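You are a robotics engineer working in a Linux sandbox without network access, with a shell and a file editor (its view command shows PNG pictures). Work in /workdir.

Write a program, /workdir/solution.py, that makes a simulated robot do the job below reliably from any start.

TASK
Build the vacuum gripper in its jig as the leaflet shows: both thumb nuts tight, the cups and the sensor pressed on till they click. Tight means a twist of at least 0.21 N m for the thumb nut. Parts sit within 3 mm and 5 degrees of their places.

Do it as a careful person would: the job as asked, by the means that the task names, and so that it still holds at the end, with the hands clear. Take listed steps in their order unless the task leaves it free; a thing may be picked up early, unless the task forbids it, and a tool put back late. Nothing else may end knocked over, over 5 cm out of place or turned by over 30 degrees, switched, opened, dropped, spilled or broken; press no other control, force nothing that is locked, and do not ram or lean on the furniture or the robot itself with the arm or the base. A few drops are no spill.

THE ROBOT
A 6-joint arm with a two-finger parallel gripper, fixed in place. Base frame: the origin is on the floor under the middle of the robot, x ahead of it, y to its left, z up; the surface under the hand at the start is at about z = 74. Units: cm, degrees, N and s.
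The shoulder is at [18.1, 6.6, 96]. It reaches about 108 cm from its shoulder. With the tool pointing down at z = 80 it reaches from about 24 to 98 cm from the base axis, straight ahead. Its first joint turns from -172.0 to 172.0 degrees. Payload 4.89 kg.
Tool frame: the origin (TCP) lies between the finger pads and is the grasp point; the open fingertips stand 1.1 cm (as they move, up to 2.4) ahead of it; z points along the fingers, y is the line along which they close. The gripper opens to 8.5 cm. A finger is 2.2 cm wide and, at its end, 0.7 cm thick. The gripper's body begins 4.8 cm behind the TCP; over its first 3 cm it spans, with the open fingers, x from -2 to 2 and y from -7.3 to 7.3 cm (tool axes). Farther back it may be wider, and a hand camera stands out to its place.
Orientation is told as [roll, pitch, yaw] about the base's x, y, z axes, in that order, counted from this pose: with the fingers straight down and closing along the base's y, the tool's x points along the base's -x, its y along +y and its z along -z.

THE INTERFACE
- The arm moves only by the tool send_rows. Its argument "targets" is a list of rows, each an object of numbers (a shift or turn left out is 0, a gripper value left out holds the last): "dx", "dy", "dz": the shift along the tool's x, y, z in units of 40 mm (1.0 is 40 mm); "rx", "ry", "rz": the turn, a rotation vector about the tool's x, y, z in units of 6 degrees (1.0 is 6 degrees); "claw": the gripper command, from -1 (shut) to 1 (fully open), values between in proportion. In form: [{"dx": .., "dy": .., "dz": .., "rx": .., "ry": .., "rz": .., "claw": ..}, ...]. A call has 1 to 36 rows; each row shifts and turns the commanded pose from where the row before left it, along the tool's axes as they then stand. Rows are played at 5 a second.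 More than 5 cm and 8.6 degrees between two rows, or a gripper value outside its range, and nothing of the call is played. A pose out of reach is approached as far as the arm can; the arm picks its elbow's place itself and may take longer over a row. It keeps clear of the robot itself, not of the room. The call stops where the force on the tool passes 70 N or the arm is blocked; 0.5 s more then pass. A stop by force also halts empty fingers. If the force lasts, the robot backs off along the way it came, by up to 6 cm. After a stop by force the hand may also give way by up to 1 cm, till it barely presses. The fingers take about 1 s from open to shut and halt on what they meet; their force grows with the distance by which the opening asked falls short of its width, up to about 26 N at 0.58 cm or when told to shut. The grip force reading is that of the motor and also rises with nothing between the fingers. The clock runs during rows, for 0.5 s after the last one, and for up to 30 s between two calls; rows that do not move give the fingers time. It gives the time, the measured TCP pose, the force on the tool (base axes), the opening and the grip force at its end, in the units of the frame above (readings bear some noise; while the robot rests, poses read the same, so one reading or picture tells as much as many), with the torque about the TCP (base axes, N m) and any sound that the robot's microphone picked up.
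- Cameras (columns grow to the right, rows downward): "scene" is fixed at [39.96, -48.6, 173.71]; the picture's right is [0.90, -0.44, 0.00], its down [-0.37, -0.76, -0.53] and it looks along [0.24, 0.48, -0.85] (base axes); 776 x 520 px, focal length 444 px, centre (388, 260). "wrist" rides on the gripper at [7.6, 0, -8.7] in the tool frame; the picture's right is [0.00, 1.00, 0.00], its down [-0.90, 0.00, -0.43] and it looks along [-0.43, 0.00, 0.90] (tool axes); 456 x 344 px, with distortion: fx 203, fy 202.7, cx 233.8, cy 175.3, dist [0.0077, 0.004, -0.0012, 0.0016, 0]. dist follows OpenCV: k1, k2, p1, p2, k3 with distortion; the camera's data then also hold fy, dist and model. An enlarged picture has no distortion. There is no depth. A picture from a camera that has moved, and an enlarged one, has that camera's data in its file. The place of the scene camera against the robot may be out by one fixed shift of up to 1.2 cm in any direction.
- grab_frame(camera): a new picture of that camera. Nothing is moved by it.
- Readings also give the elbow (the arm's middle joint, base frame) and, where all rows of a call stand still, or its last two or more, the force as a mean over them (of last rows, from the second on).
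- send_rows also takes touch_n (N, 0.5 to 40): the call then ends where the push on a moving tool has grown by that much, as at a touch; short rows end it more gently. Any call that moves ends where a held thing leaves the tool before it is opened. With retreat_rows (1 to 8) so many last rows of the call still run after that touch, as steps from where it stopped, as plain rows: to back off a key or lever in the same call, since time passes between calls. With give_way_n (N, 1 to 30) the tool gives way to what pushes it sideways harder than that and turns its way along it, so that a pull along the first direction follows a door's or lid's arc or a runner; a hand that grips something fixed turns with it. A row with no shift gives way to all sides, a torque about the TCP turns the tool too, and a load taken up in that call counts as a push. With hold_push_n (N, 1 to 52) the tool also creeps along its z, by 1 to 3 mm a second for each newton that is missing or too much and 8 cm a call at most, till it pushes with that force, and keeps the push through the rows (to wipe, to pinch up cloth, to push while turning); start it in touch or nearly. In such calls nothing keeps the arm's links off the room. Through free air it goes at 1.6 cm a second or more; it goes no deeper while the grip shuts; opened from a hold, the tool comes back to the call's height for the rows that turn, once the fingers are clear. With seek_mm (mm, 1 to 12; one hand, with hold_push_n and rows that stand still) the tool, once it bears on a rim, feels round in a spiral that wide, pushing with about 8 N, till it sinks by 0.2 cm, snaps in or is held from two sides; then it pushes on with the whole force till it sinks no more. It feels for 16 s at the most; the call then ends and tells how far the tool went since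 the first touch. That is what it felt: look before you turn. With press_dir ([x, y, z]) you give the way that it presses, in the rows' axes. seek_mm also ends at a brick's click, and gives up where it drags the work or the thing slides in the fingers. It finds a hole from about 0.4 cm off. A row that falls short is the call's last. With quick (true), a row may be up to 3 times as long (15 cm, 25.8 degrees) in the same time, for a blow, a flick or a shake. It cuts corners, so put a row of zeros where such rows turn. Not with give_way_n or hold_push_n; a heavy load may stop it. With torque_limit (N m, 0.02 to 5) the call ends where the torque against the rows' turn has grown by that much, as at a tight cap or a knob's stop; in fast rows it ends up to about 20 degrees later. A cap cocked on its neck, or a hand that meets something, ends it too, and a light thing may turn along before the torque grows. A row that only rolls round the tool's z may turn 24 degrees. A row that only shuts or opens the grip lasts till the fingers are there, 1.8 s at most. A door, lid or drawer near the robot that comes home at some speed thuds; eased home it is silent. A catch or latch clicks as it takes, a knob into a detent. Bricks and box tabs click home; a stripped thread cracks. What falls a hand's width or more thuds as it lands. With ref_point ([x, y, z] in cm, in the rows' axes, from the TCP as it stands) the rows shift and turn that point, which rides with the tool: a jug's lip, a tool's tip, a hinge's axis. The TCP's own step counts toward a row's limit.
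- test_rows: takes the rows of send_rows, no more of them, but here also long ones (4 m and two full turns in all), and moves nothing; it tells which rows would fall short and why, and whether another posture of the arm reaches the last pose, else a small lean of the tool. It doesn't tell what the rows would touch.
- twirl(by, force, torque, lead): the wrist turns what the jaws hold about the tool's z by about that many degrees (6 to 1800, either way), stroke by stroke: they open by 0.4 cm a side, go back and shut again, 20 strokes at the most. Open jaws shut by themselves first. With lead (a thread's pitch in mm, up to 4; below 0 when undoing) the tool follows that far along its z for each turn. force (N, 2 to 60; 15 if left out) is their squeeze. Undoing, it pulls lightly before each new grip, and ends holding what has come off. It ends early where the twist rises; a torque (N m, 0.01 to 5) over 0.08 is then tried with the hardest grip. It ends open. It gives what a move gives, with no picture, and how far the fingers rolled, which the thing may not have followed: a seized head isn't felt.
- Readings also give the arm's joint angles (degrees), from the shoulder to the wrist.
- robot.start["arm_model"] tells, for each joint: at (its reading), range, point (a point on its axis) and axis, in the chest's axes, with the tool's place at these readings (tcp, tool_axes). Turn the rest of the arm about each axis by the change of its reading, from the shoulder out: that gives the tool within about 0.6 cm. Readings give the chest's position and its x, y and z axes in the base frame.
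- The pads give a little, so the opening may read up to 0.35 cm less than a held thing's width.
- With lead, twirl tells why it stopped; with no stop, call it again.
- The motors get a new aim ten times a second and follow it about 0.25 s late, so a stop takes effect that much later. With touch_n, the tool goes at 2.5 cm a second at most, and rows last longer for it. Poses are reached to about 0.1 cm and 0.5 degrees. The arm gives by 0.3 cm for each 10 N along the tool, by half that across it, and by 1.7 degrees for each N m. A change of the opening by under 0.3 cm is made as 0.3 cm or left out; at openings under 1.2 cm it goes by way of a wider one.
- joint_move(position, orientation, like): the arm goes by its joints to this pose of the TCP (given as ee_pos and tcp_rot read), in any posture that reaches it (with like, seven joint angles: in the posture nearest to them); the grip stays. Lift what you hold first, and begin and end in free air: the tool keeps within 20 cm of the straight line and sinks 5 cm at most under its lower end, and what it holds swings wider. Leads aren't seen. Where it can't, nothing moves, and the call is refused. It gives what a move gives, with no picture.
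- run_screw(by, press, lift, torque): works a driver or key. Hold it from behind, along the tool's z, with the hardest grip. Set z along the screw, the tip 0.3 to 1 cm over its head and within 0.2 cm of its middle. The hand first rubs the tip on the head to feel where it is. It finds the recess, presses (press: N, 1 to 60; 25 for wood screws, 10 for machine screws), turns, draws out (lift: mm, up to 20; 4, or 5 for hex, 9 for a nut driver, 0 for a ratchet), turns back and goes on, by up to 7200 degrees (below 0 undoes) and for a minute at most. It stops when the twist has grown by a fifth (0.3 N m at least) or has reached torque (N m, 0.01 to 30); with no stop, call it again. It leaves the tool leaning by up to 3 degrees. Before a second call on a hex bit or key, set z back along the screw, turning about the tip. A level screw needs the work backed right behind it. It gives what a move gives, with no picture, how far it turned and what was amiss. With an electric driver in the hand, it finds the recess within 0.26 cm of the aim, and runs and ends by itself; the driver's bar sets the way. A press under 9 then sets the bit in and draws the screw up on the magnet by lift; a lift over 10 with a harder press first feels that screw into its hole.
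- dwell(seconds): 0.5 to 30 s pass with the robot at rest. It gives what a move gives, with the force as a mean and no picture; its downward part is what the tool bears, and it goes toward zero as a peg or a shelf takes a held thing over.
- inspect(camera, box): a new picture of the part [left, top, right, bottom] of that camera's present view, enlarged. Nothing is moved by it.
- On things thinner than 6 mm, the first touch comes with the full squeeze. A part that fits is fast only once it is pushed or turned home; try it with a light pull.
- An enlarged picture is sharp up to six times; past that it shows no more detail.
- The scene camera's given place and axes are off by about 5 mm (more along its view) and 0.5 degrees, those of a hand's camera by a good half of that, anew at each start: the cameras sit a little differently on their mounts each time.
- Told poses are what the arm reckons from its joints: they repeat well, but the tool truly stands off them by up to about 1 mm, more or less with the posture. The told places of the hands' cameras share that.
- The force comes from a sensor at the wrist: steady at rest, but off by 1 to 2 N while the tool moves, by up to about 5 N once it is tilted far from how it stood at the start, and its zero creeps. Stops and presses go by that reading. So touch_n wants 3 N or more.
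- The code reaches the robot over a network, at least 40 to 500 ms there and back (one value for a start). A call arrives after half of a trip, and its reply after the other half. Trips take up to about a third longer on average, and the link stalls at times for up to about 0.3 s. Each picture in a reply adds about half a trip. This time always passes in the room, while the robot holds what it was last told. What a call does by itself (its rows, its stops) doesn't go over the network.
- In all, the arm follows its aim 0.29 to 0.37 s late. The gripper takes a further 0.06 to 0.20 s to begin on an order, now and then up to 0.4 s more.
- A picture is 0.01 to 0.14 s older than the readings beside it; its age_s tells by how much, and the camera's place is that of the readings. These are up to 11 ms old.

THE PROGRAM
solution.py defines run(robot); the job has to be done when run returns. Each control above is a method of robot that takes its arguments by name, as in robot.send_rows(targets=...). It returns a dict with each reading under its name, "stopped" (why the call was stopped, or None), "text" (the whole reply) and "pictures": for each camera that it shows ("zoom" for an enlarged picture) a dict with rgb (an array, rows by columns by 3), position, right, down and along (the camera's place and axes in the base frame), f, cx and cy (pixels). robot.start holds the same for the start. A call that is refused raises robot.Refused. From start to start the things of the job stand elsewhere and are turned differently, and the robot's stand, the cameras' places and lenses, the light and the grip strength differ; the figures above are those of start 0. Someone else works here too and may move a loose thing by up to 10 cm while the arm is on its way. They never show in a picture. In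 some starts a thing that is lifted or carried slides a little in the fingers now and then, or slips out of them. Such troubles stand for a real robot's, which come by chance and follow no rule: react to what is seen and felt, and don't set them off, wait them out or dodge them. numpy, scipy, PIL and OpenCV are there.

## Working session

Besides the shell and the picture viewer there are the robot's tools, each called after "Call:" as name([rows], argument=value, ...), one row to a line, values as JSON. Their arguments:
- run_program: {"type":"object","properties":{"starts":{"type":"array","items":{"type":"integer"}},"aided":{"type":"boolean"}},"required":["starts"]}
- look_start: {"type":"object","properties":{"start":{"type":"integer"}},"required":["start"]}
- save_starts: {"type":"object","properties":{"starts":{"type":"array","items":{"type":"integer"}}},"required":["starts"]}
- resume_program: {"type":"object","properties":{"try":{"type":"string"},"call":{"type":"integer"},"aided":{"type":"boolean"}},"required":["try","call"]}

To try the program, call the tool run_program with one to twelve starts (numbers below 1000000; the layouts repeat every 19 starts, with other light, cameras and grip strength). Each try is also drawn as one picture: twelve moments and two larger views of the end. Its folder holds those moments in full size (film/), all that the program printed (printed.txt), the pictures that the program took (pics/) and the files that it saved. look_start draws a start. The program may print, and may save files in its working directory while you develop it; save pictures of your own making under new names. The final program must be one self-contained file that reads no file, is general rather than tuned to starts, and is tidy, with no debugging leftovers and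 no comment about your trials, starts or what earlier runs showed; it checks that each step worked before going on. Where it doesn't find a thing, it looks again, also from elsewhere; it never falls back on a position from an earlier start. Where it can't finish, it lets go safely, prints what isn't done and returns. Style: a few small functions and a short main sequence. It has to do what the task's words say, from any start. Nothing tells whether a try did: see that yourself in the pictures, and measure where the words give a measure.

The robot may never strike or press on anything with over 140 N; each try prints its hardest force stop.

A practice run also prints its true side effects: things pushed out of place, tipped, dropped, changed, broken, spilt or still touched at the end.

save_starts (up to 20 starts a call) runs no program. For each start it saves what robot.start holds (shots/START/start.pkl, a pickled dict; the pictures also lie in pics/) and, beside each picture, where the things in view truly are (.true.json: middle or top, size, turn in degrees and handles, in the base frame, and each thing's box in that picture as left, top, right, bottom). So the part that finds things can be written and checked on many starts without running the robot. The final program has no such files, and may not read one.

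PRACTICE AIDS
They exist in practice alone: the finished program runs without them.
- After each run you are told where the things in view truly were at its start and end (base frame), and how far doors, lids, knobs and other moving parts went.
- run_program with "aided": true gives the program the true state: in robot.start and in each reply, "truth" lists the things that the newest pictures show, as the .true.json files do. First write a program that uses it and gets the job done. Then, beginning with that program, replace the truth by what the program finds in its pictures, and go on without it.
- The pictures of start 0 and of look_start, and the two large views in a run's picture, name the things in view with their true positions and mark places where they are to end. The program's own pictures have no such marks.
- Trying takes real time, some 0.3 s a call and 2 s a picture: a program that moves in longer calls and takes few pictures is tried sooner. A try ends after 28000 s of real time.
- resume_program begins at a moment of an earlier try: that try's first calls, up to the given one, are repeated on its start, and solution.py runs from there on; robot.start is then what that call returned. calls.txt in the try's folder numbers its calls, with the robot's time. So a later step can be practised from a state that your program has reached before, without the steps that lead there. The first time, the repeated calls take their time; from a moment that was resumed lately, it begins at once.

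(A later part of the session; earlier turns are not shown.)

```bash
cd /workdir && cat dev/p5_table.py dev/p6_task.py
```

```text
# ---------------------------------------------------------------- the table: what is where, and ways through it

Grip = namedtuple('Grip', 'width tips')  # tips: how far above the part's foot the fingertips come
GRIPS = dict(flange=Grip(4.8, 1.2), gasket=Grip(4.8, -.25), manifold=Grip(4.8, .8), ejector=Grip(1.2, 2.1),
             filter=Grip(1.2, 2.1), beam=Grip(3.6, .2), stem=Grip(1.2, 1.5), keeper=Grip(2.8, .03),
             nut=Grip(2.8, .35), cup=Grip(2.7, .9), sensor=Grip(1.8, 1.2))
Grasp = namedtuple('Grasp', 'pose opening final')  # final: the part can be built in without a new grip
APPROACH = 3.2


def grasp_options(part):
    """Ways to take a part as (cost, the hand's turn, the point between the fingertips, final)."""
    tips, slant, size = GRIPS[part.kind].tips, tilt(part.pose), part.shape.size
    if is_round(part.kind) and 40 < slant < 140:
        toward_top = heading(part.pose @ turn(y=-90))
        for pitch, flip in itertools.product((45, 40, 50, 0), (0, 180)):
            point = apply(part.pose, [0, 0, max(.4 * size[2], 1.05)]) if pitch else part.middle - [0, 0, 1]
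            yield (0 if pitch else 1), turn(z=toward_top) @ turn(y=pitch) @ turn(z=flip) @ DOWN, point, False
        return
    yaws = range(-120, 121, 15) if is_round(part.kind) else heading(part.pose) + np.array([0, 180])
    pitches = (-45, 45) if slant >= 140 else (0, -12, 12, -20, 20, -28, 28, -35, 35)
    places = (0, -2.5, 2.5, -5, 5) if size[0] > 20 else (0,)
    for yaw, pitch, lean, along in itertools.product(yaws, pitches, (0, 4, 8), places):
        point = apply(part.pose, [along, 0, tips]) if slant < 6 else apply(part.pose, [along, 0, size[2] / 2])
        point = point - [0, 0, 1.2 * (6 <= slant < 140)]
        final = slant < 2.5 and not pitch and not lean
        cost = abs(wrap(yaw)) / 900 + abs(along) / 15 + (0 if final else 1 + abs(pitch) / 60 + lean / 16)
        yield cost, outward(lean, point) @ turn(z=yaw) @ turn(y=pitch) @ DOWN, point, final


def gripped(part, pose):
    """The part in the tool frame once the pads have centred it and laid it flat between them."""
    load = Thing(part.kind, inv(pose) @ part.pose)
    if is_round(part.kind):
        axis = load.pose[:3, 2]
        spin = np.cross(axis, axis * [1, 0, 1])
    else:
        side = load.pose[:3, 1] * np.sign(load.pose[1, 1])
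        spin = np.cross(side, [0, 1, 0]) * [side[1] > .97, 0, 1]
    nudge(load, np.r_[0, 0, 0, np.degrees(spin)])
    nudge(load, np.r_[0, -load.middle[1], 0, 0, 0, 0])
    return load


class Table:
    """The fixtures, the parts that are built in and those that lie loose, and the arm among them."""

    def __init__(self, arm):
        self.arm, self.level, self.jig = arm, 74.0, None
        self.fixtures, self.built, self.loose = [], [], []

    def others(self, *skip):
        return [thing for thing in self.fixtures + self.built + self.loose if thing not in skip]

    def room(self, pose, opening, skip=None):
        """The least gap that the hand, its load and the wrist would have, up to 2 cm."""
        things, load = self.others(skip), self.arm.load
        bodies = [hand_at(pose, opening)] + ([Thing(load.kind, pose @ load.pose)] if load else [])
        joints = wrist_joints(pose)
        return min(*(clearance(body, things) for body in bodies), joints[:, 2].min() - self.level - 7,
                   *(thing.nearest(joints, 8.5) - 6.5 for thing in things))

    def is_clear(self, path, opening):
        """Whether a path keeps its distance; near its ends it may be as tight as they are."""
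        poses = [pose for a, b in zip(path, path[1:]) for pose in between(a, b, 1.5)]
        gone = np.r_[0, np.cumsum([norm((a - b)[:3, 3]) for a, b in zip(poses, poses[1:])])]
        first, last = self.room(path[0], opening), self.room(path[-1], opening)
        needed = np.minimum(first - .15 + (gone - 4).clip(0) / 3, last - .15 + (gone[-1] - gone - 4).clip(0) / 3)
        return all(self.room(pose, opening) > min(gap, 1.8) for pose, gap in zip(poses[::-1], needed[::-1]))

    def travel(self, goal, opening=None):
        """Goes to a pose by the lowest way that is clear."""
        start = self.arm.pose
        heights = np.arange(max(start[2, 3], goal[2, 3], self.level + 9), self.level + 42, 3)
        paths = [[start, raised(start, z), raised(goal, z), goal] for z in heights]
        if min(start[2, 3], goal[2, 3]) > self.level + 9 or norm((start - goal)[:2, 3]) < 5:
            paths.insert(0, [start, goal])
        for path in paths:
            if self.is_clear(path, opening or self.arm.opening):
                return self.arm.move(*[b for a, b in zip(path, path[1:]) if not np.allclose(a, b)], opening=opening)
        raise Setback('there is no clear way')

    def face(self, target, distance, yaw=0, sight=15, pitch=0, opening=None):
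        """Brings the wrist camera to about that distance from the target."""
        for back, lean, spin in itertools.product((0, 5, 12), range(0, 45, 4), (yaw, bearing(target))):
            rotation = outward(lean, target) @ turn(z=spin) @ DOWN @ turn(y=pitch)
            eye = target - (distance + back) * (rotation @ turn(y=-sight))[:3, 2]
            pose = shift(*(eye - apply(rotation, self.arm.mount[:3, 3]))) @ rotation
            if in_reach(pose, 80) and self.room(pose, opening or self.arm.opening) > 1.9:
                return self.travel(pose, opening)
        raise Setback('there is no place to look from')

    # ---- looking

    def locate_jig(self):
        self.arm.move(raised(self.arm.pose, self.level + 36), opening=WIDE)
        for x, y in ((72, 0), (66, -25), (66, 25), (85, 0), (55, 0)):
            self.face(np.array([x, y, self.level]), 48, sight=10)
            view = self.arm.picture()
            self.jig = find_jig(view, self.level)
            if self.jig:
                self.fixtures = [self.jig, Thing('racks', self.jig.pose), Thing('rests', self.jig.pose)]
                self.fixtures.append(find_leaflet([view], self.jig))
                return
        raise Setback('the jig is not in sight')

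    def survey(self, aside=0, distance=38):
        """Looks over the whole table."""
        views = []
        for ahead, way in ((-16, 1), (13, -1)):
            for left in (-39, -13, 14, 41)[::way]:
                self.face(self.jig.pose[:3, 3] + [ahead + aside / 2, left + aside, 0], distance, sight=8, opening=WIDE)
                views.append(self.arm.picture(.18, 0, .84, .66))
        self.fixtures[-1] = find_leaflet(views[4:], self.jig)
        for view in views:
            self.update(view)

    def calibrate(self):
        """Finds how the camera sits on the hand, and the jig's exact pose, from several sides."""
        arm, views = self.arm, []
        nest = apply(self.jig.pose, [[x, y, 2] for x in (-8, 8) for y in (-5, 5)])
        for yaw, distance, pitch in ((-90, 22, 0), (-60, 30, 15), (0, 24, -20), (90, 24, 20), (90, 32, 0), (90, 21, -10)):
            self.face(nest.mean(0), distance, yaw, 20, pitch)
            views.append(arm.look(nest, 2))
        arm.correction = fit_camera(views, self.jig, self.loose, arm.correction)
        if support(views, self.jig, self.loose) < .6:
            raise Setback('the jig cannot be measured')
        rise, self.level = self.jig.pose[2, 3] - self.level, self.jig.pose[2, 3]
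        for thing in self.loose:
            thing.pose = shift(z=rise) @ thing.pose
        for thing in self.fixtures[1:3]:
            thing.pose = self.jig.pose

    def update(self, view):
        still = [part for part in self.loose if not is_gone(view, part)]
        self.loose = merge(still, detect(view, self.level, self.fixtures + self.built))

    def examine(self, part, yaw=0):
        """Looks at a loose part from close by; returns it as it is found there, or None, and the picture."""
        self.face(part.middle, 21 + part.shape.size[0] / 2.5, yaw)
        view = self.arm.look(part.corners, 4)
        self.loose.remove(part)
        self.update(view)
        for other in self.loose:
            if other.kind == part.kind and norm(other.middle - part.middle) < 2 + part.shape.size[0] / 8:
                return other, view
        self.update(self.arm.picture())
        return None, view

    # ---- taking and putting down

    def plan_grasp(self, part, yaw=None):
        """The grasp with the most room for its cost, or None."""
        best, best_score, width = None, -9, GRIPS[part.kind].width
        for cost, rotation, point, final in sorted(grasp_options(part), key=lambda option: option[0]):
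            if 1.2 - cost < best_score:
                break
            pose = shift(*point) @ rotation @ shift(z=-finger_tip(width))
            pose = shift(z=max(0, self.level + .1 - hand_at(pose, width).wires[:, 2].min())) @ pose
            if not in_reach(pose) or not in_reach(shift(z=2) @ pose):
                continue
            for play, penalty in ((1.3, 0), (.7, .35)):
                way = [pose @ shift(z=-back) for back in (0, APPROACH / 2, APPROACH)]
                gap = min(self.room(at, width + play, part) for at in way)
                score = min(gap, 1.2) - cost - penalty
                score -= 0 if yaw is None else min(abs(lean_and_yaw(pose)[3] - yaw) / 60, .2)
                if gap > .12 and score > best_score and clearance(hand_at(pose, width + play), [part]) > .1:
                    best, best_score = Grasp(pose, width + play, final), score
        return best

    def measure(self, views, part):
        """Fits a loose part to pictures from two sides; False if it does not fit them."""
        lying, propped = 40 < tilt(part.pose) < 140, part.wires[:, 2].min() > self.level + .15
        slant = 8 if lying or part.kind == 'keeper' else 3 * propped + .01
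        spread = [.5, .5, .6 if propped or slant > 1 else .02, slant, slant, 3]
        fit(views, part, spread, self.others(part), .5)
        if part.kind in ('ejector', 'filter') and is_upside_down(views[-1], part):
            part.pose = part.pose @ shift(z=part.shape.size[2]) @ turn(x=180)
        return support(views[-1:], part, self.others(part)) > .45

    def take(self, part, view):
        """Grips a loose part that the view shows, and lifts it; True if it can be built in with this grip."""
        arm, grasp = self.arm, self.plan_grasp(part)
        if grasp:
            self.travel(grasp.pose @ shift(z=-APPROACH), grasp.opening)
            if not self.measure([view, arm.look(part.corners, 1)], part):
                self.loose.remove(part)
                self.update(arm.picture())
                raise Setback(f'the {part.kind} is not where it was')
            grasp = self.plan_grasp(part, lean_and_yaw(grasp.pose)[3])
        if not grasp:
            raise Setback(f'there is no room to take the {part.kind}')
        self.travel(grasp.pose @ shift(z=-APPROACH), grasp.opening)
        arm.move(grasp.pose, step=1, touch_n=6)
        if norm((arm.pose - grasp.pose)[:3, 3]) > .4:
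            raise Setback(f'the fingers met something at the {part.kind}')
        arm.grip(0)
        if abs(arm.opening - GRIPS[part.kind].width) > .5:
            arm.grip(grasp.opening)
            raise Setback(f'the fingers missed the {part.kind}')
        self.loose.remove(part)
        arm.load = gripped(part, arm.pose)
        arm.load.merit = self.sight_load([.08, .04, .03, .3, .3, .3])
        arm.rise(2)
        return grasp.final

    def sight_load(self, spread, view=None):
        """Fits the load's pose in the fingers; returns how well it fits."""
        held = self.arm.held
        fitting = fit([view or self.arm.look(held.corners, .5)], held, spread, self.built, .2, self.arm.pose)
        self.arm.load.pose = inv(self.arm.pose) @ held.pose
        return fitting

    def plan_rest(self):
        """Where the hand has to go to put its load on free table, nearer to upright if it can be."""
        held, pose, width = self.arm.held, self.arm.pose, GRIPS[self.arm.load.kind].width
        axis = np.cross(held.pose[:3, 2], [0, 0, 1])
        upright = turn(*axis / max(norm(axis), 1e-9) * tilt(held.pose))
        over = [turn(*pose[:3, 1] * angle) for angle in (-90, 90)] if tilt(held.pose) > 140 else []
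        spots = [self.jig.pose[:3, 3] + [x, y, 0] for x in (-13, -18, -23) for y in range(-40, 41, 4)]
        spots.sort(key=lambda spot: norm(spot - held.middle) + 3 * max(0, norm((spot - SHOULDER)[:2]) - 72))
        for space, righting, spot in itertools.product((2.0, .8), (upright, *over, np.eye(4)), spots):
            rotation = shift(*-(righting @ held.pose)[:3, 3]) @ righting @ held.pose
            for spin in (0, 45, -45, 90, -90, 135, -135, 180):
                part = resting(held.kind, turn(z=spin) @ rotation, spot)
                goal = part.pose @ inv(self.arm.load.pose)
                drop = self.level + .05 - hand_at(goal, width).wires[:, 2].min()
                if drop > (.1 if righting is upright else .5) or tilt(goal @ DOWN) > 53:
                    break
                if (part.corners[:, 0].min() > self.jig.pose[0, 3] - 28 and in_reach(goal, 78)
                        and clearance(part, self.others(), 4) > 1.7 * space and self.room(goal, width + 1.2) > space - .1):
                    return shift(z=max(drop, 0)) @ goal
        raise Setback(f'there is no room to put the {held.kind} down')

    def put_down(self):
        arm, goal = self.arm, self.plan_rest()
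        self.travel(shift(z=2) @ goal)
        arm.move(shift(z=-.05) @ goal, step=.5, touch_n=4)
        self.let_go()

    def let_go(self):
        """Leaves the load where it is as a loose part, and draws the hand back."""
        part = self.arm.held
        part.merit = 2
        self.arm.relax()
        self.arm.release()
        self.loose.append(part)
        self.arm.move(self.arm.pose @ shift(z=-APPROACH), step=1.5)


# ---------------------------------------------------------------- the job

# base: the part that it goes in or on; x: its place along the base; z: its foot's height above the table when home;
# entry: how far above home it first meets its base.
Step = namedtuple('Step', 'kind base x z entry')
STEPS = [Step('flange', 'jig', 0, 1.0, 1.1), Step('gasket', 'flange', 0, 3.3, 6.6),
         Step('manifold', 'flange', 0, 3.6, 6.3),
         *[Step(kind, 'manifold', x, 4.3, 1.9) for kind, x in (('ejector', -BORE), ('filter', 0), ('ejector', BORE))],
         Step('beam', 'flange', 0, 6.2, 3.7), *[Step('stem', 'beam', x, 6.55, .85) for x in STEMS],
         Step('keeper', 'beam', 0, 7.4, 3.5), *[Step('nut', 'flange', x, 8.0, 1.9) for x in (-STUD, STUD)],
         *[Step('cup', 'stem', x, 10.15, .75) for x in STEMS], Step('sensor', 'keeper', 0, 7.45, .55)]
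PRESS, TWIST, PITCH = 27, .3, 1.25


def base_of(table, step):
    spot = apply(table.jig.pose, [step.x, 0, step.z])
    return min((part for part in (table.jig, *table.built) if part.kind == step.base),
               key=lambda part: norm(part.middle - spot))


def seat_of(table, step):
    """The pose that the step's part has when it is home."""
    base = base_of(table, step)
    level = shift(*base.pose[:2, 3], table.level + step.z)
    return level @ turn(z=heading(base.pose)) @ shift(0 if is_round(base.kind) else step.x)


def find(table, kind):
    """A loose part of the kind and a close picture of it; looks over the table again if none is known."""
    searches = [(7, 34), (-7, 42), (0, 28)]
    for _ in range(12):
        plans = [(part, table.plan_grasp(part)) for part in table.loose if part.kind == kind]
        needed = sum(step.kind == kind for step in STEPS[len(table.built):])
        plans = sorted(plans, key=lambda plan: -plan[0].merit)[:needed]
        doubtful = [part for part in table.loose if PAINT_OF[part.kind] in ('yellow', 'brass') and part.merit < 1.85]
        if plans:
            part, grasp = max(plans, key=lambda plan: (plan[1] is not None, bool(plan[1] and plan[1].final)))
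            part, view = table.examine(part, lean_and_yaw(grasp.pose)[3] if grasp else 0)
            if part:
                return part, view
        elif searches:
            table.survey(*searches.pop(0))
    raise Setback(f'no {kind} is to be found')


def fetch(table, kind):
    """Ends with a part of the kind in a grip that it can be built in with."""
    for _ in range(5):
        part, view = find(table, kind)
        if table.take(part, view):
            return
        table.put_down()
    raise Setback(f'the {kind} cannot be got into a good grip')


def line_up(table, step):
    """Holds the load just over its place, after a look at both; returns the seat."""
    arm, load = table.arm, table.arm.load
    over = seat_of(table, step) @ shift(z=step.entry + 2)
    if is_round(load.kind):
        load.pose = load.pose @ turn(z=-heading(DOWN @ load.pose))
    flips = [load.pose @ turn(z=angle) for angle in (0, 180)]
    load.pose = min(flips, key=lambda pose: abs(lean_and_yaw(over @ inv(pose))[3] - lean_and_yaw(arm.pose)[3] - 10))
    table.travel(over @ inv(load.pose))
    view = arm.look(np.vstack([arm.held.corners, arm.held.corners - [0, 0, 2.5]]), .5)
    if table.sight_load([.04, .03, .12, .2, .3, .2], view) < .7 * load.merit:
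        raise Setback(f'the {load.kind} has slid in the fingers')
    base = base_of(table, step)
    if base is not table.jig:
        fit([view], base, [.06, .06, .001, .001, .001, .1], [*table.others(base), arm.held], .25)
    seat = seat_of(table, step)
    arm.settle(seat @ shift(z=step.entry + .35) @ inv(load.pose))
    return seat


def height(arm, seat):
    return (inv(seat) @ arm.held.pose)[2, 3]


def lower(arm, seat, step, end):
    """Lowers the load to that height over its seat, feeling for the hole where it meets a rim."""
    for _ in range(3):
        arm.rise(end - .15 - height(arm, seat), step=.3, touch_n=7)
        stuck = height(arm, seat)
        if stuck < end + .2:
            return
        arm.play([{}] * 4, hold_push_n=10, seek_mm=3)
        arm.relax()
        if height(arm, seat) < end + .2:
            return
        if height(arm, seat) > stuck - .15:
            break
    raise Setback(f'the {step.kind} does not go in')


def press_home(arm, seat, step):
    arm.sounds.clear()
    arm.rise(-.2 - height(arm, seat), step=.3, touch_n=7)
    if not arm.sounds and height(arm, seat) > step.entry - .12:
        arm.play([{}] * 4, hold_push_n=PRESS, seek_mm=2)
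    if not arm.sounds:
        arm.play([{}] * 8, hold_push_n=PRESS)
    arm.relax()
    if not arm.sounds:
        raise Setback(f'the {step.kind} did not click')


def screw_down(arm, seat):
    """Turns the nut that sits on its stud till it is tight."""
    arm.release()
    arm.settle(shift(*seat[:2, 3], arm.pose[2, 3]) @ turn(z=lean_and_yaw(arm.pose)[3]) @ DOWN)
    for _ in range(6):
        if 'torque asked for' in arm.read(arm.robot.twirl(by=1800, force=20, torque=TWIST, lead=PITCH))['text']:
            return
    raise Setback('the nut does not get tight')


def is_home(table, step):
    """Looks whether the step's part is home, and notes it as built in if so."""
    table.face(apply(seat_of(table, step), [0, 0, 1]), 18 + SHAPES[step.kind].size[2], lean_and_yaw(table.arm.pose)[3], 20)
    part = Thing(step.kind, seat_of(table, step))
    view = table.arm.look(part.corners, 3 if is_round(step.kind) else 1)
    plates = [plate for plate in table.built if not is_round(plate.kind)]
    if plates:
        before = plates[-1].pose
        fit([view], plates[-1], [.1, .1, .001, .001, .001, .5], [*table.others(plates[-1]), part], .25)
        for other in table.built:
            if other is not plates[-1]:
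                other.pose = plates[-1].pose @ inv(before) @ other.pose
    part.pose = seat = seat_of(table, step)
    fitting = fit([view], part, [.06, .06, .4, .5, .5, .7], table.others(), .3)
    off = inv(seat) @ part.pose
    if fitting < .45 or norm(off[:2, 3]) > .25 or abs(off[2, 3]) > .22 or tilt(off) > 2.5:
        return False
    part.pose = seat
    fit([view], part, [.1, .1, .001, .001, .001, .001 if is_round(part.kind) else .7], table.others(), .2)
    table.built.append(part)
    return True


def build_in(table, step):
    arm, seat = table.arm, line_up(table, step)
    if step.kind in ('cup', 'sensor'):
        press_home(arm, seat, step)
    else:
        lower(arm, seat, step, dict(gasket=.45, nut=.86).get(step.kind, 0))
    if step.kind == 'nut':
        screw_down(arm, seat)
    else:
        arm.relax()
        arm.release()
    arm.rise(step.entry + 2 if step.kind == 'gasket' else 4, step=1.5)
    if not is_home(table, step):
        raise Setback(f'the {step.kind} is not home')


def recover(table):
    """Gets the hand into free air, empty, and takes a new look at what is under it."""
    arm = table.arm
    if arm.load and arm.opening < GRIPS[arm.load.kind].width - .65:
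        arm.load = None
    arm.move(raised(arm.pose, max(arm.pose[2, 3], table.level + 16)), step=1.5)
    if arm.load:
        table.put_down()
    else:
        table.update(arm.picture())


def do(table, step):
    for attempt in range(6):
        try:
            if attempt:
                recover(table)
            fetch(table, step.kind)
            return build_in(table, step)
        except Setback as setback:
            print(f'{setback}')
    raise Setback(f'gave up on the {step.kind}')


def run(robot):
    table = Table(Arm(robot))
    try:
        table.locate_jig()
        table.survey()
        table.calibrate()
        for step in STEPS:
            do(table, step)
        print('The gripper is built.')
    except (Setback, robot.Refused) as trouble:
        print(f'Stopped: {trouble}. Not built in:', ', '.join(step.kind for step in STEPS[len(table.built):]))
    table.arm.move(raised(table.arm.pose, table.level + 30))
```

```bash
cd /workdir && cat dev/dbg.py dev/build.sh dev/mont.py dev/data.py
```

```text
# ======== DEV ONLY
import time,os,pickle,traceback
np.set_printoptions(precision=2,suppress=True,linewidth=200)
LOG=open('log.txt','w');NP=[0];DEPTH=[0];T0=time.time();ARM=[None]
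def log(*a): print(' '*DEPTH[0]+' '.join(map(str,a)),file=LOG,flush=True)
def ps(T): return '(%.2f %.2f %.2f|%.1f %.1f %.1f)'%(*T[:3,3],*Rotation.from_matrix(T[:3,:3]).as_euler('xyz',degrees=True))
def sh(x):
    if isinstance(x,Thing): return '%s%s m%.2f'%(x.kind,ps(x.pose),x.merit)
    if isinstance(x,Grasp): return 'G%s o%.1f %s'%(ps(x.pose@DOWN),x.opening,x.final)
    if isinstance(x,Step): return '%s@%s'%(x.kind,x.x)
    if isinstance(x,np.ndarray): return ps(x) if x.shape==(4,4) else str(x) if x.size<7 else ''
    if isinstance(x,(list,tuple)): return ' '.join(sh(y) for y in x)
    if isinstance(x,float): return '%.2f'%x
    return str(x) if isinstance(x,(str,int,bool,np.bool_,type(None))) else ''
def draw(view,things,tag):
    im=cv2.resize(((view.image[:,:,::-1].clip(0,255)/255.)**.8*255).astype(np.uint8),None,fx=1.5,fy=1.5,interpolation=cv2.INTER_CUBIC)
    for k,(t,o) in enumerate(things):
        U=view.outline(t,o)[1]
        for u in U: cv2.circle(im,tuple(np.round(((u+.5)*1.5-.5)*8).astype(int).tolist()),8,[(0,0,255),(255,0,255),(0,255,255)][k%3],-1,cv2.LINE_AA,3)
        if len(things)>1 and len(U): cv2.putText(im,'%s %.2f'%(t.kind,t.merit),tuple((U.min(0)*1.5).astype(int).tolist()),0,.45,(0,255,255))
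    NP[0]+=1;cv2.imwrite('d%03d_%s.jpg'%(NP[0],tag),im);return 'd%03d'%NP[0]
def trace(owner,name,quiet=False):
    f=getattr(owner,name) if owner else globals()[name]
    def g(*a,**k):
        if not quiet: log('>',name,sh(a),'t%.0f r%.0f'%(ARM[0].time,time.time()-T0))
        DEPTH[0]+=1
        try: r=f(*a,**k)
        except Exception as e:
            DEPTH[0]-=1
            if not getattr(e,'seen',0): log('!!',name,repr(e));e.seen=1
            raise
        DEPTH[0]-=1
        if r is not None: log('<',name,sh(r))
        return r
    setattr(owner,name,g) if owner else globals().__setitem__(name,g)
SKIP=('time','ee_pos','tcp_rot','contact_force','wrist_torque','width','gripper_force','joint angles','elbow','chest position','chest axes','mean force')
_read=Arm.read;NC=[-1]
def read(self,o):
    ARM[0]=self;self.time=o['time'];r=_read(self,o);NC[0]+=1
    ex=[l.replace('the force on the tool changed by as much as was asked','TOUCH').split('; the commanded')[0] for l in o['text'].split('\n') if l and l.split(':')[0] not in SKIP and not l.startswith('joints allow')]
    log('.',NC[0],ps(self.pose@DOWN),'F%s w%.2f t%.1f'%(self.force,self.opening,o['time']),ex or '');return r
Arm.read=read
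_pic=Arm.picture
def picture(self,*a): NC[0]+=1;return _pic(self,*a)
Arm.picture=picture
_fit=fit
def fit(views,thing,spread,others=(),reach=.3,axes=np.eye(4)):
    old=thing.pose;r=_fit(views,thing,spread,others,reach,axes)
    import sys
    who=sys._getframe(1).f_code.co_name
    if who not in('identify','<lambda>','find_jig') and not QUIET[0]:
        d=inv(axes)[:3,:3]@(thing.middle-apply(old,thing.shape.middle));q=inv(axes)[:3,:3]@rotvec(thing.pose@inv(old))
        log('fit',who,thing.kind,'%.2f'%r,'d',d,q,ps(thing.pose),draw(views[-1],[(thing,others)],who+'_'+thing.kind))
    return r
QUIET=[0]
_upd=Table.update
def update(self,view):
    old=list(self.loose);_upd(self,view);new=[p for p in self.loose if p not in old]
    log('update',draw(view,[(p,[]) for p in new],'update'),'+',sh(new),'-',sh([p for p in old if p not in self.loose and not any(q.kind==p.kind and norm(q.middle-p.middle)<.6 for q in new)]))
Table.update=update
for n in('survey','calibrate','examine','take','put_down'): trace(Table,n)
for n in('plan_grasp','plan_rest'): trace(Table,n,True)
for n in('do','line_up','lower','press_home','screw_down','is_home','recover'): trace(None,n)
trace(None,'height',True)
_cal=Table.calibrate
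def calibrate(self):
    _cal(self);log('corr',ps(self.arm.correction),'jig',ps(self.jig.pose),'leaflet',ps(self.fixtures[-1].pose));[log(sh(p)) for p in self.loose]
Table.calibrate=calibrate
_do=do
def do(table,step):
    pickle.dump(dict(call=NC[0],corr=table.arm.correction,mount=table.arm.mount,level=table.level,**{k:[(t.kind,t.pose,t.merit) for t in getattr(table,k)] for k in('fixtures','built','loose')}),open('state%02d.pkl'%len(table.built),'wb'))
    return _do(table,step)
#!/bin/bash
# dev/build.sh [final | extra files...]
cd /workdir
cat dev/p1_shapes.py dev/p2_vision.py dev/p3_find.py dev/p4_arm.py dev/p5_table.py dev/p6_task.py > solution.py
if [ "$1" != final ]; then cat dev/dbg.py "$@" >> solution.py; fi
python3 -m py_compile solution.py && wc -l solution.py
import sys,cv2,numpy as np
def mont(files,out,cols=3,scale=1.0,gamma=1.0,label=True):
    ims=[]
    for f in files:
        im=cv2.imread(f) if isinstance(f,str) else f
        if gamma!=1: im=((im/255.)**gamma*255).astype(np.uint8)
        im=cv2.resize(im,None,fx=scale,fy=scale,interpolation=cv2.INTER_CUBIC if scale>1 else cv2.INTER_AREA)
        if isinstance(f,str) and label: cv2.putText(im,f.split('/')[-1][:-4],(4,16),0,.5,(0,0,255),1)
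        ims.append(im)
    h=max(i.shape[0] for i in ims);w=max(i.shape[1] for i in ims)
    cols=min(cols,len(ims));rows=-(-len(ims)//cols)
    M=np.zeros((rows*h,cols*w,3),np.uint8)
    for k,i in enumerate(ims): M[k//cols*h:k//cols*h+i.shape[0],k%cols*w:k%cols*w+i.shape[1]]=i
    cv2.imwrite(out,M)
if __name__=='__main__':
    mont(sys.argv[4:],'tmp/v.png',int(sys.argv[1]),float(sys.argv[2]),float(sys.argv[3]))
import pickle,glob,re,numpy as np
def load():
    out={}
    for f in sorted(glob.glob('/workdir/runs/009_*/log.pkl')+glob.glob('/workdir/runs/010_*/log.pkl')):
        out[int(re.search(r'start(\d+)',f).group(1))]=pickle.load(open(f,'rb'))
    return dict(sorted(out.items()))
NAMES={'arm flange':'flange','flat gasket':'gasket','vacuum manifold':'manifold','gripper beam':'beam','keeper strip':'keeper','ejector cartridge':'ejector','filter cartridge':'filter','cup stem':'stem','thumb nut':'nut','suction cup':'cup','part sensor':'sensor'}
def truth(d):
    T=[]
    for x in d['truth']+[x for v in d['D'] for x in (v['truth'] or [])]:
        if not any(y['name']==x['name'] and np.linalg.norm(np.subtract(y['centre'],x['centre']))<1 for y in T): T.append(x)
    return T
```

Call:
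run_program(starts=[1,2,3,10])

```text
start 1: the program ran to its end; ended at 1029 s after 598 calls; force stops 0; side effects: none; picture: runs/011_start1/film.png
truly, at the start (base frame, cm): arm flange middle [49.3, -2.0, 78.5], turned 131.0 degrees; flat gasket middle [67.9, 37.9, 75.2], turned -89.0 degrees; vacuum manifold middle [64.3, 24.1, 75.3], turned -4.0 degrees; gripper beam middle [82.2, 21.3, 74.6], turned -93.0 degrees; keeper strip middle [83.0, -18.5, 75.3], turned -90.0 degrees; ejector cartridge middle [41.6, -10.1, 75.6], turned -5.0 degrees; filter cartridge middle [78.5, -17.1, 75.6], turned 96.0 degrees; ejector cartridge middle [68.3, -27.5, 75.9], turned -40.0 degrees; cup stem middle [54.0, -12.5, 76.2], turned 124.0 degrees; cup stem middle [75.9, -46.2, 76.2], turned -77.0 degrees; cup stem middle [60.7, 9.9, 76.2], turned -168.0 degrees; cup stem middle [56.2, -16.6, 76.2], turned -116.0 degrees; thumb nut middle [74.3, 28.5, 74.7], turned 155.0 degrees; thumb nut middle [73.4, 47.2, 74.7], turned -3.0 degrees; suction cup middle [51.0, -25.5, 75.2], turned 112.0 degrees; suction cup middle [63.3, -27.3, 75.2], turned -103.0 degrees
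truly, at the end (base frame, cm): arm flange middle [72.0, 2.0, 79.5], turned 90.0 degrees; flat gasket middle [72.0, 1.9, 77.6], turned -90.0 degrees; vacuum manifold middle [72.0, 2.0, 79.0], turned 91.0 degrees; gripper beam middle [72.0, 2.0, 80.9], turned -90.0 degrees; keeper strip middle [72.0, 2.1, 81.8], turned -90.0 degrees; cup stem middle [72.1, -10.0, 82.8], turned 48.0 degrees; cup stem middle [72.0, 10.2, 82.8], turned 12.0 degrees; cup stem middle [71.9, 14.0, 82.8], turned 12.0 degrees; cup stem middle [72.1, -6.2, 82.8], turned -28.0 degrees; thumb nut middle [72.0, -1.4, 82.8], turned -146.0 degrees; thumb nut middle [59.1, 26.1, 75.3], turned -90.0 degrees; suction cup middle [51.0, -25.5, 75.2], turned 112.0 degrees; suction cup middle [63.3, -27.3, 75.2], turned -103.0 degrees; suction cup middle [61.5, -12.2, 75.2], turned -73.0 degrees; suction cup middle [76.8, -38.3, 75.2], turned 91.0 degrees; part sensor middle [64.7, -44.1, 75.6], turned -74.0 degrees
the stem has slid in the fingers
the keeper does not go in
the nut is not home
the nut slipped out
solution.py:1164: UserWarning: Gimbal lock detected. Setting third angle to zero since it is not possible to uniquely determine all angles.
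  if isinstance(x,(list,tuple)): return ' '.join(sh(y) for y in x)
no nut is to be found
no nut is to be found
no nut is to be found
no nut is to be found
Stopped: gave up on the nut. Not built in: nut, nut, cup, cup, cup, cup, sensor

start 2: the program ran to its end; ended at 795 s after 425 calls; force stops 0; side effects: none; picture: runs/011_start2/film.png
truly, at the start (base frame, cm): arm flange middle [53.0, -1.5, 78.5], turned 167.0 degrees; flat gasket middle [63.0, 18.5, 75.2], turned -90.0 degrees; vacuum manifold middle [67.6, 4.7, 75.3], turned -41.0 degrees; gripper beam middle [79.4, 8.9, 74.6], turned 92.0 degrees; keeper strip middle [80.0, -38.4, 75.3], turned -87.0 degrees; ejector cartridge middle [57.8, -34.9, 75.6], turned 23.0 degrees; filter cartridge middle [73.4, -27.0, 75.6], turned 135.0 degrees; ejector cartridge middle [46.7, -36.8, 75.6], turned -47.0 degrees; cup stem middle [46.5, -41.3, 76.2], turned -68.0 degrees; cup stem middle [59.3, -65.2, 76.2], turned -88.0 degrees; cup stem middle [82.5, -20.3, 76.2], turned -45.0 degrees; cup stem middle [45.6, -20.1, 76.2], turned 37.0 degrees; thumb nut middle [82.4, 29.2, 74.7], turned -57.0 degrees; thumb nut middle [67.9, 29.3, 74.7], turned 140.0 degrees; suction cup middle [74.4, -62.7, 75.2], turned 35.0 degrees; suction cup middle [57.5, -12.2, 75.2], turned -63.0 degrees
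truly, at the end (base frame, cm): arm flange middle [67.0, -18.1, 79.5], turned 90.0 degrees; flat gasket middle [67.0, -18.0, 77.5], turned -90.0 degrees; vacuum manifold middle [67.0, -18.1, 79.0], turned -90.0 degrees; gripper beam middle [67.0, -18.1, 80.9], turned 90.0 degrees; keeper strip middle [80.0, -38.4, 75.3], turned -87.0 degrees; cup stem middle [46.5, -41.3, 76.2], turned -68.0 degrees; cup stem middle [59.3, -65.2, 76.2], turned -88.0 degrees; cup stem middle [82.5, -20.3, 76.2], turned -45.0 degrees; cup stem middle [45.6, -20.1, 76.2], turned 37.0 degrees; thumb nut middle [82.4, 29.2, 74.7], turned -57.0 degrees; thumb nut middle [67.9, 29.3, 74.7], turned 140.0 degrees; suction cup middle [74.4, -62.7, 75.2], turned 35.0 degrees; suction cup middle [57.5, -12.2, 75.2], turned -63.0 degrees; suction cup middle [57.6, -52.3, 75.2], turned 44.0 degrees; suction cup middle [58.5, -25.7, 75.2], turned -3.0 degrees; part sensor middle [52.4, -17.2, 75.6], turned -128.0 degrees
the manifold is not where it was
the beam is not home
no beam is to be found
no beam is to be found
no beam is to be found
solution.py:1164: UserWarning: Gimbal lock detected. Setting third angle to zero since it is not possible to uniquely determine all angles.
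  if isinstance(x,(list,tuple)): return ' '.join(sh(y) for y in x)
no beam is to be found
no beam is to be found
Stopped: gave up on the beam. Not built in: beam, stem, stem, stem, stem, keeper, nut, nut, cup, cup, cup, cup, sensor

start 3: the program ran to its end; ended at 1465 s after 737 calls; force stops 0; side effects: none; picture: runs/011_start3/film.png
truly, at the start (base frame, cm): arm flange middle [77.7, 42.9, 78.5], turned 19.0 degrees; flat gasket middle [68.0, 28.5, 75.2], turned -90.0 degrees; vacuum manifold middle [44.7, 11.3, 75.3], turned -110.0 degrees; gripper beam middle [91.9, 21.5, 74.6], turned -106.0 degrees; keeper strip middle [83.6, -28.2, 75.3], turned -81.0 degrees; ejector cartridge middle [52.9, -9.1, 75.6], turned -90.0 degrees; filter cartridge middle [61.8, -45.6, 75.6], turned 84.0 degrees; ejector cartridge middle [55.6, -35.1, 75.6], turned -120.0 degrees; cup stem middle [73.9, -55.5, 76.2], turned 96.0 degrees; cup stem middle [57.7, -47.5, 76.2], turned 133.0 degrees; cup stem middle [72.1, -41.6, 76.2], turned -80.0 degrees; cup stem middle [57.0, -30.0, 76.2], turned -18.0 degrees; thumb nut middle [62.4, 0.5, 74.7], turned -109.0 degrees; thumb nut middle [52.7, 1.7, 74.7], turned -126.0 degrees; suction cup middle [44.5, -33.7, 75.2], turned -70.0 degrees; suction cup middle [60.1, -17.8, 75.2], turned -24.0 degrees
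truly, at the end (base frame, cm): arm flange middle [72.0, -8.0, 79.5], turned 90.0 degrees; flat gasket middle [72.0, -8.0, 77.6], turned -90.0 degrees; vacuum manifold middle [72.1, -8.1, 79.0], turned -90.0 degrees; gripper beam middle [72.0, -8.1, 80.9], turned -90.0 degrees; keeper strip middle [72.1, -8.1, 81.8], turned -90.0 degrees; cup stem middle [72.0, 0.1, 82.8], turned -173.0 degrees; cup stem middle [72.0, 3.9, 82.8], turned -138.0 degrees; cup stem middle [72.1, -16.3, 82.8], turned 11.0 degrees; cup stem middle [72.1, -20.1, 82.8], turned 164.0 degrees; thumb nut middle [72.0, -4.6, 82.8], turned -63.0 degrees; thumb nut middle [72.0, -11.4, 82.8], turned 21.0 degrees; suction cup middle [72.1, -16.3, 85.4], turned 110.0 degrees; suction cup middle [72.0, 3.9, 85.4], turned 66.0 degrees; suction cup middle [72.0, 0.1, 85.4], turned 99.0 degrees; suction cup middle [72.1, -20.1, 85.4], turned -75.0 degrees; part sensor middle [72.1, -8.1, 83.2], turned -102.0 degrees
solution.py:1164: UserWarning: Gimbal lock detected. Setting third angle to zero since it is not possible to uniquely determine all angles.
  if isinstance(x,(list,tuple)): return ' '.join(sh(y) for y in x)
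the filter has slid in the fingers
the stem has slid in the fingers
the nut has slid in the fingers
the cup has slid in the fingers
the sensor is not home
no sensor is to be found
no sensor is to be found
no sensor is to be found
no sensor is to be found
no sensor is to be found
Stopped: gave up on the sensor. Not built in: sensor

start 10: the program ran to its end; ended at 1337 s after 698 calls; force stops 0; side effects: none; picture: runs/011_start10/film.png
truly, at the start (base frame, cm): arm flange middle [62.8, 31.8, 78.5], turned 67.0 degrees; flat gasket middle [73.0, 38.5, 75.2], turned -90.0 degrees; vacuum manifold middle [61.2, 17.5, 75.3], turned 131.0 degrees; gripper beam middle [88.3, 25.3, 74.6], turned -73.0 degrees; keeper strip middle [88.0, -20.6, 75.3], turned -91.0 degrees; ejector cartridge middle [75.8, -22.3, 75.6], turned -165.0 degrees; filter cartridge middle [56.4, -10.2, 75.6], turned -176.0 degrees; ejector cartridge middle [77.8, -15.7, 75.6], turned -142.0 degrees; cup stem middle [69.3, -15.0, 76.2], turned 154.0 degrees; cup stem middle [88.4, 0.9, 76.2], turned 70.0 degrees; cup stem middle [70.3, -7.6, 76.2], turned 36.0 degrees; cup stem middle [74.1, -40.8, 76.2], turned -176.0 degrees; thumb nut middle [86.7, 7.8, 74.7], turned 31.0 degrees; thumb nut middle [70.1, 48.5, 74.7], turned -84.0 degrees; suction cup middle [58.9, 5.8, 75.2], turned 177.0 degrees; suction cup middle [56.5, -20.0, 75.2], turned -142.0 degrees
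truly, at the end (base frame, cm): arm flange middle [77.0, 2.0, 79.5], turned 90.0 degrees; flat gasket middle [77.0, 2.0, 77.6], turned -90.0 degrees; vacuum manifold middle [77.1, 1.9, 79.0], turned 90.0 degrees; gripper beam middle [77.0, 2.0, 80.9], turned -90.0 degrees; keeper strip middle [77.0, 2.0, 81.8], turned -90.0 degrees; cup stem middle [77.1, -6.2, 82.8], turned 97.0 degrees; cup stem middle [77.1, -10.0, 82.8], turned 166.0 degrees; cup stem middle [77.0, 14.0, 82.8], turned 123.0 degrees; cup stem middle [77.0, 10.2, 82.8], turned -84.0 degrees; thumb nut middle [77.0, -1.4, 82.8], turned 79.0 degrees; thumb nut middle [77.0, 5.4, 82.8], turned -33.0 degrees; suction cup middle [77.0, 10.2, 85.4], turned 173.0 degrees; suction cup middle [77.0, 14.0, 85.4], turned -54.0 degrees; suction cup middle [77.1, -10.0, 85.4], turned 90.0 degrees; suction cup middle [77.1, -6.2, 85.4], turned 70.0 degrees; part sensor middle [77.0, 2.0, 83.2], turned -12.0 degrees
solution.py:1164: UserWarning: Gimbal lock detected. Setting third angle to zero since it is not possible to uniquely determine all angles.
  if isinstance(x,(list,tuple)): return ' '.join(sh(y) for y in x)
the cup has slid in the fingers
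the cup has slid in the fingers
the cup has slid in the fingers
the sensor is not home
no sensor is to be found
no sensor is to be found
no sensor is to be found
no sensor is to be found
no sensor is to be found
Stopped: gave up on the sensor. Not built in: sensor
```

```bash
cd /workdir; for s in 1 2 3 10; do echo == $s; grep -n -B3 '!!' runs/011_start$s/log.txt | cut -c1-190 | head -50; done
```

```text
== 1
474- > line_up  stem@12 t381 r479
475-  . 264 (72.00 13.96 87.30|0.0 -0.1 89.6) F[ 0.4  0.  -0.3] w1.15 t385.2 
476-  fit sight_load stem 0.53 d [-0.    0.01 -0.02] [ 0.    0.02 -0.  ] (72.05 13.98 83.38|0.1 -0.1 89.6) d106
477: !! line_up Setback('the stem has slid in the fingers')
--
552-  . 306 (71.68 1.81 87.58|-0.4 0.5 90.1) F[1.8 0.1 4. ] w2.79 t461.1 
553-  < height 3.60
554-  < height 3.60
555: !! lower Setback('the keeper does not go in')
--
661- < take True
662- > line_up  nut@-3.4 t697 r994
663-  . 365 (72.35 10.10 91.73|0.1 -0.1 68.3) F[ 0.8 -0.2  0. ] w0.00 t700.8 ['heard: thud', 'stopped in row 16: the held thing left the tool']
664: !! line_up Setback('the nut slipped out')
--
923-  update d249 +  - 
924-  update d250 +  - 
925-  update d251 +  - 
926:!! do Setback('gave up on the nut')
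== 2
127-  . 72 (67.55 4.80 80.10|0.1 0.1 -41.2) F[ 1.2 -0.3  0. ] w6.00 t132.3 
128-  fit measure manifold 0.44 d [ 0. -0. -0.] [-0.   -0.    0.01] (67.54 4.79 73.92|0.0 0.0 138.8) d024
129-  update d025 + manifold(61.80 7.86 73.92|-0.0 -0.0 137.0) m1.90 - 
130: !! take Setback('the manifold is not where it was')
--
592-  update d188 +  - 
593-  update d189 +  - 
594-  update d190 +  - 
595:!! do Setback('gave up on the beam')
== 3
214- > line_up  filter@0 t199 r217
215-  . 118 (72.07 -7.94 86.86|0.0 -0.7 90.1) F[ 0.5 -0.2  0.7] w1.20 t204.0 
216-  fit sight_load filter 0.57 d [ 0.01 -0.02  0.04] [ 0.01 -0.   -0.  ] (72.08 -7.97 82.26|0.1 -0.3 90.1) d042
217: !! line_up Setback('the filter has slid in the fingers')
--
360- > line_up  stem@-12 t316 r380
361-  . 193 (72.08 -20.03 87.45|0.0 -0.0 90.2) F[ 0.5 -0.8  0. ] w1.20 t319.9 
362-  fit sight_load stem 0.55 d [ 0.01 -0.    0.09] [0.   0.01 0.  ] (72.07 -19.91 83.38|-0.1 -0.2 90.2) d070
363: !! line_up Setback('the stem has slid in the fingers')
--
599- > line_up  nut@-3.4 t508 r592
600-  . 315 (72.11 -11.42 88.63|0.0 -0.4 89.6) F[ 0.6 -0.5  0.1] w2.75 t512.2 
601-  fit sight_load nut 0.40 d [ 0.   -0.    0.01] [ 0.   -0.01 -0.  ] (72.09 -11.42 85.84|-0.0 -0.3 89.6) d117
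602: !! line_up Setback('the nut has slid in the fingers')
--
753- > line_up  cup@-8.2 t944 r1186
754-  . 396 (72.20 -16.32 90.34|-0.2 0.1 90.0) F[ 1.  -1.   0.3] w2.53 t949.1 
755-  fit sight_load cup 0.45 d [ 0.01 -0.01  0.08] [-0.   -0.01 -0.  ] (72.23 -16.31 86.92|-0.2 -0.3 90.0) d145
756: !! line_up Setback('the cup has slid in the fingers')
--
1189-  update d299 +  - 
1190-  update d300 +  - 
1191-  update d301 +  - 
1192:!! do Setback('gave up on the sensor')
== 10
678- > line_up  cup@8.2 t840 r1199
679-  . 347 (77.09 10.12 90.19|-0.1 -0.2 89.5) F[-0.1 -0.4 -1.1] w2.59 t844.0 
680-  fit sight_load cup 0.50 d [ 0.02 -0.02  0.13] [-0.   -0.03 -0.  ] (77.15 10.12 86.71|-0.1 -0.2 89.5) d138
681: !! line_up Setback('the cup has slid in the fingers')
--
707- > line_up  cup@8.2 t864 r1221
708-  . 363 (77.11 10.23 90.12|0.0 -0.1 89.7) F[ 0.1 -0.6 -0.7] w2.59 t868.3 
709-  fit sight_load cup 0.53 d [ 0.02 -0.02  0.1 ] [ 0. -0.  0.] (77.15 10.16 86.71|0.0 -0.1 89.7) d142
710: !! line_up Setback('the cup has slid in the fingers')
--
736- > line_up  cup@8.2 t888 r1247
737-  . 379 (77.14 10.03 90.25|-0.1 0.4 89.4) F[ 0.2 -0.3 -1.5] w2.59 t892.8 
738-  fit sight_load cup 0.52 d [ 0.02 -0.02  0.08] [-0.   -0.01 -0.  ] (77.18 10.06 86.81|-0.1 0.0 89.4) d146
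739: !! line_up Setback('the cup has slid in the fingers')
--
1130-  update d292 +  - 
1131-  update d293 +  - 
1132-  update d294 +  - 
1133:!! do Setback('gave up on the sensor')
```

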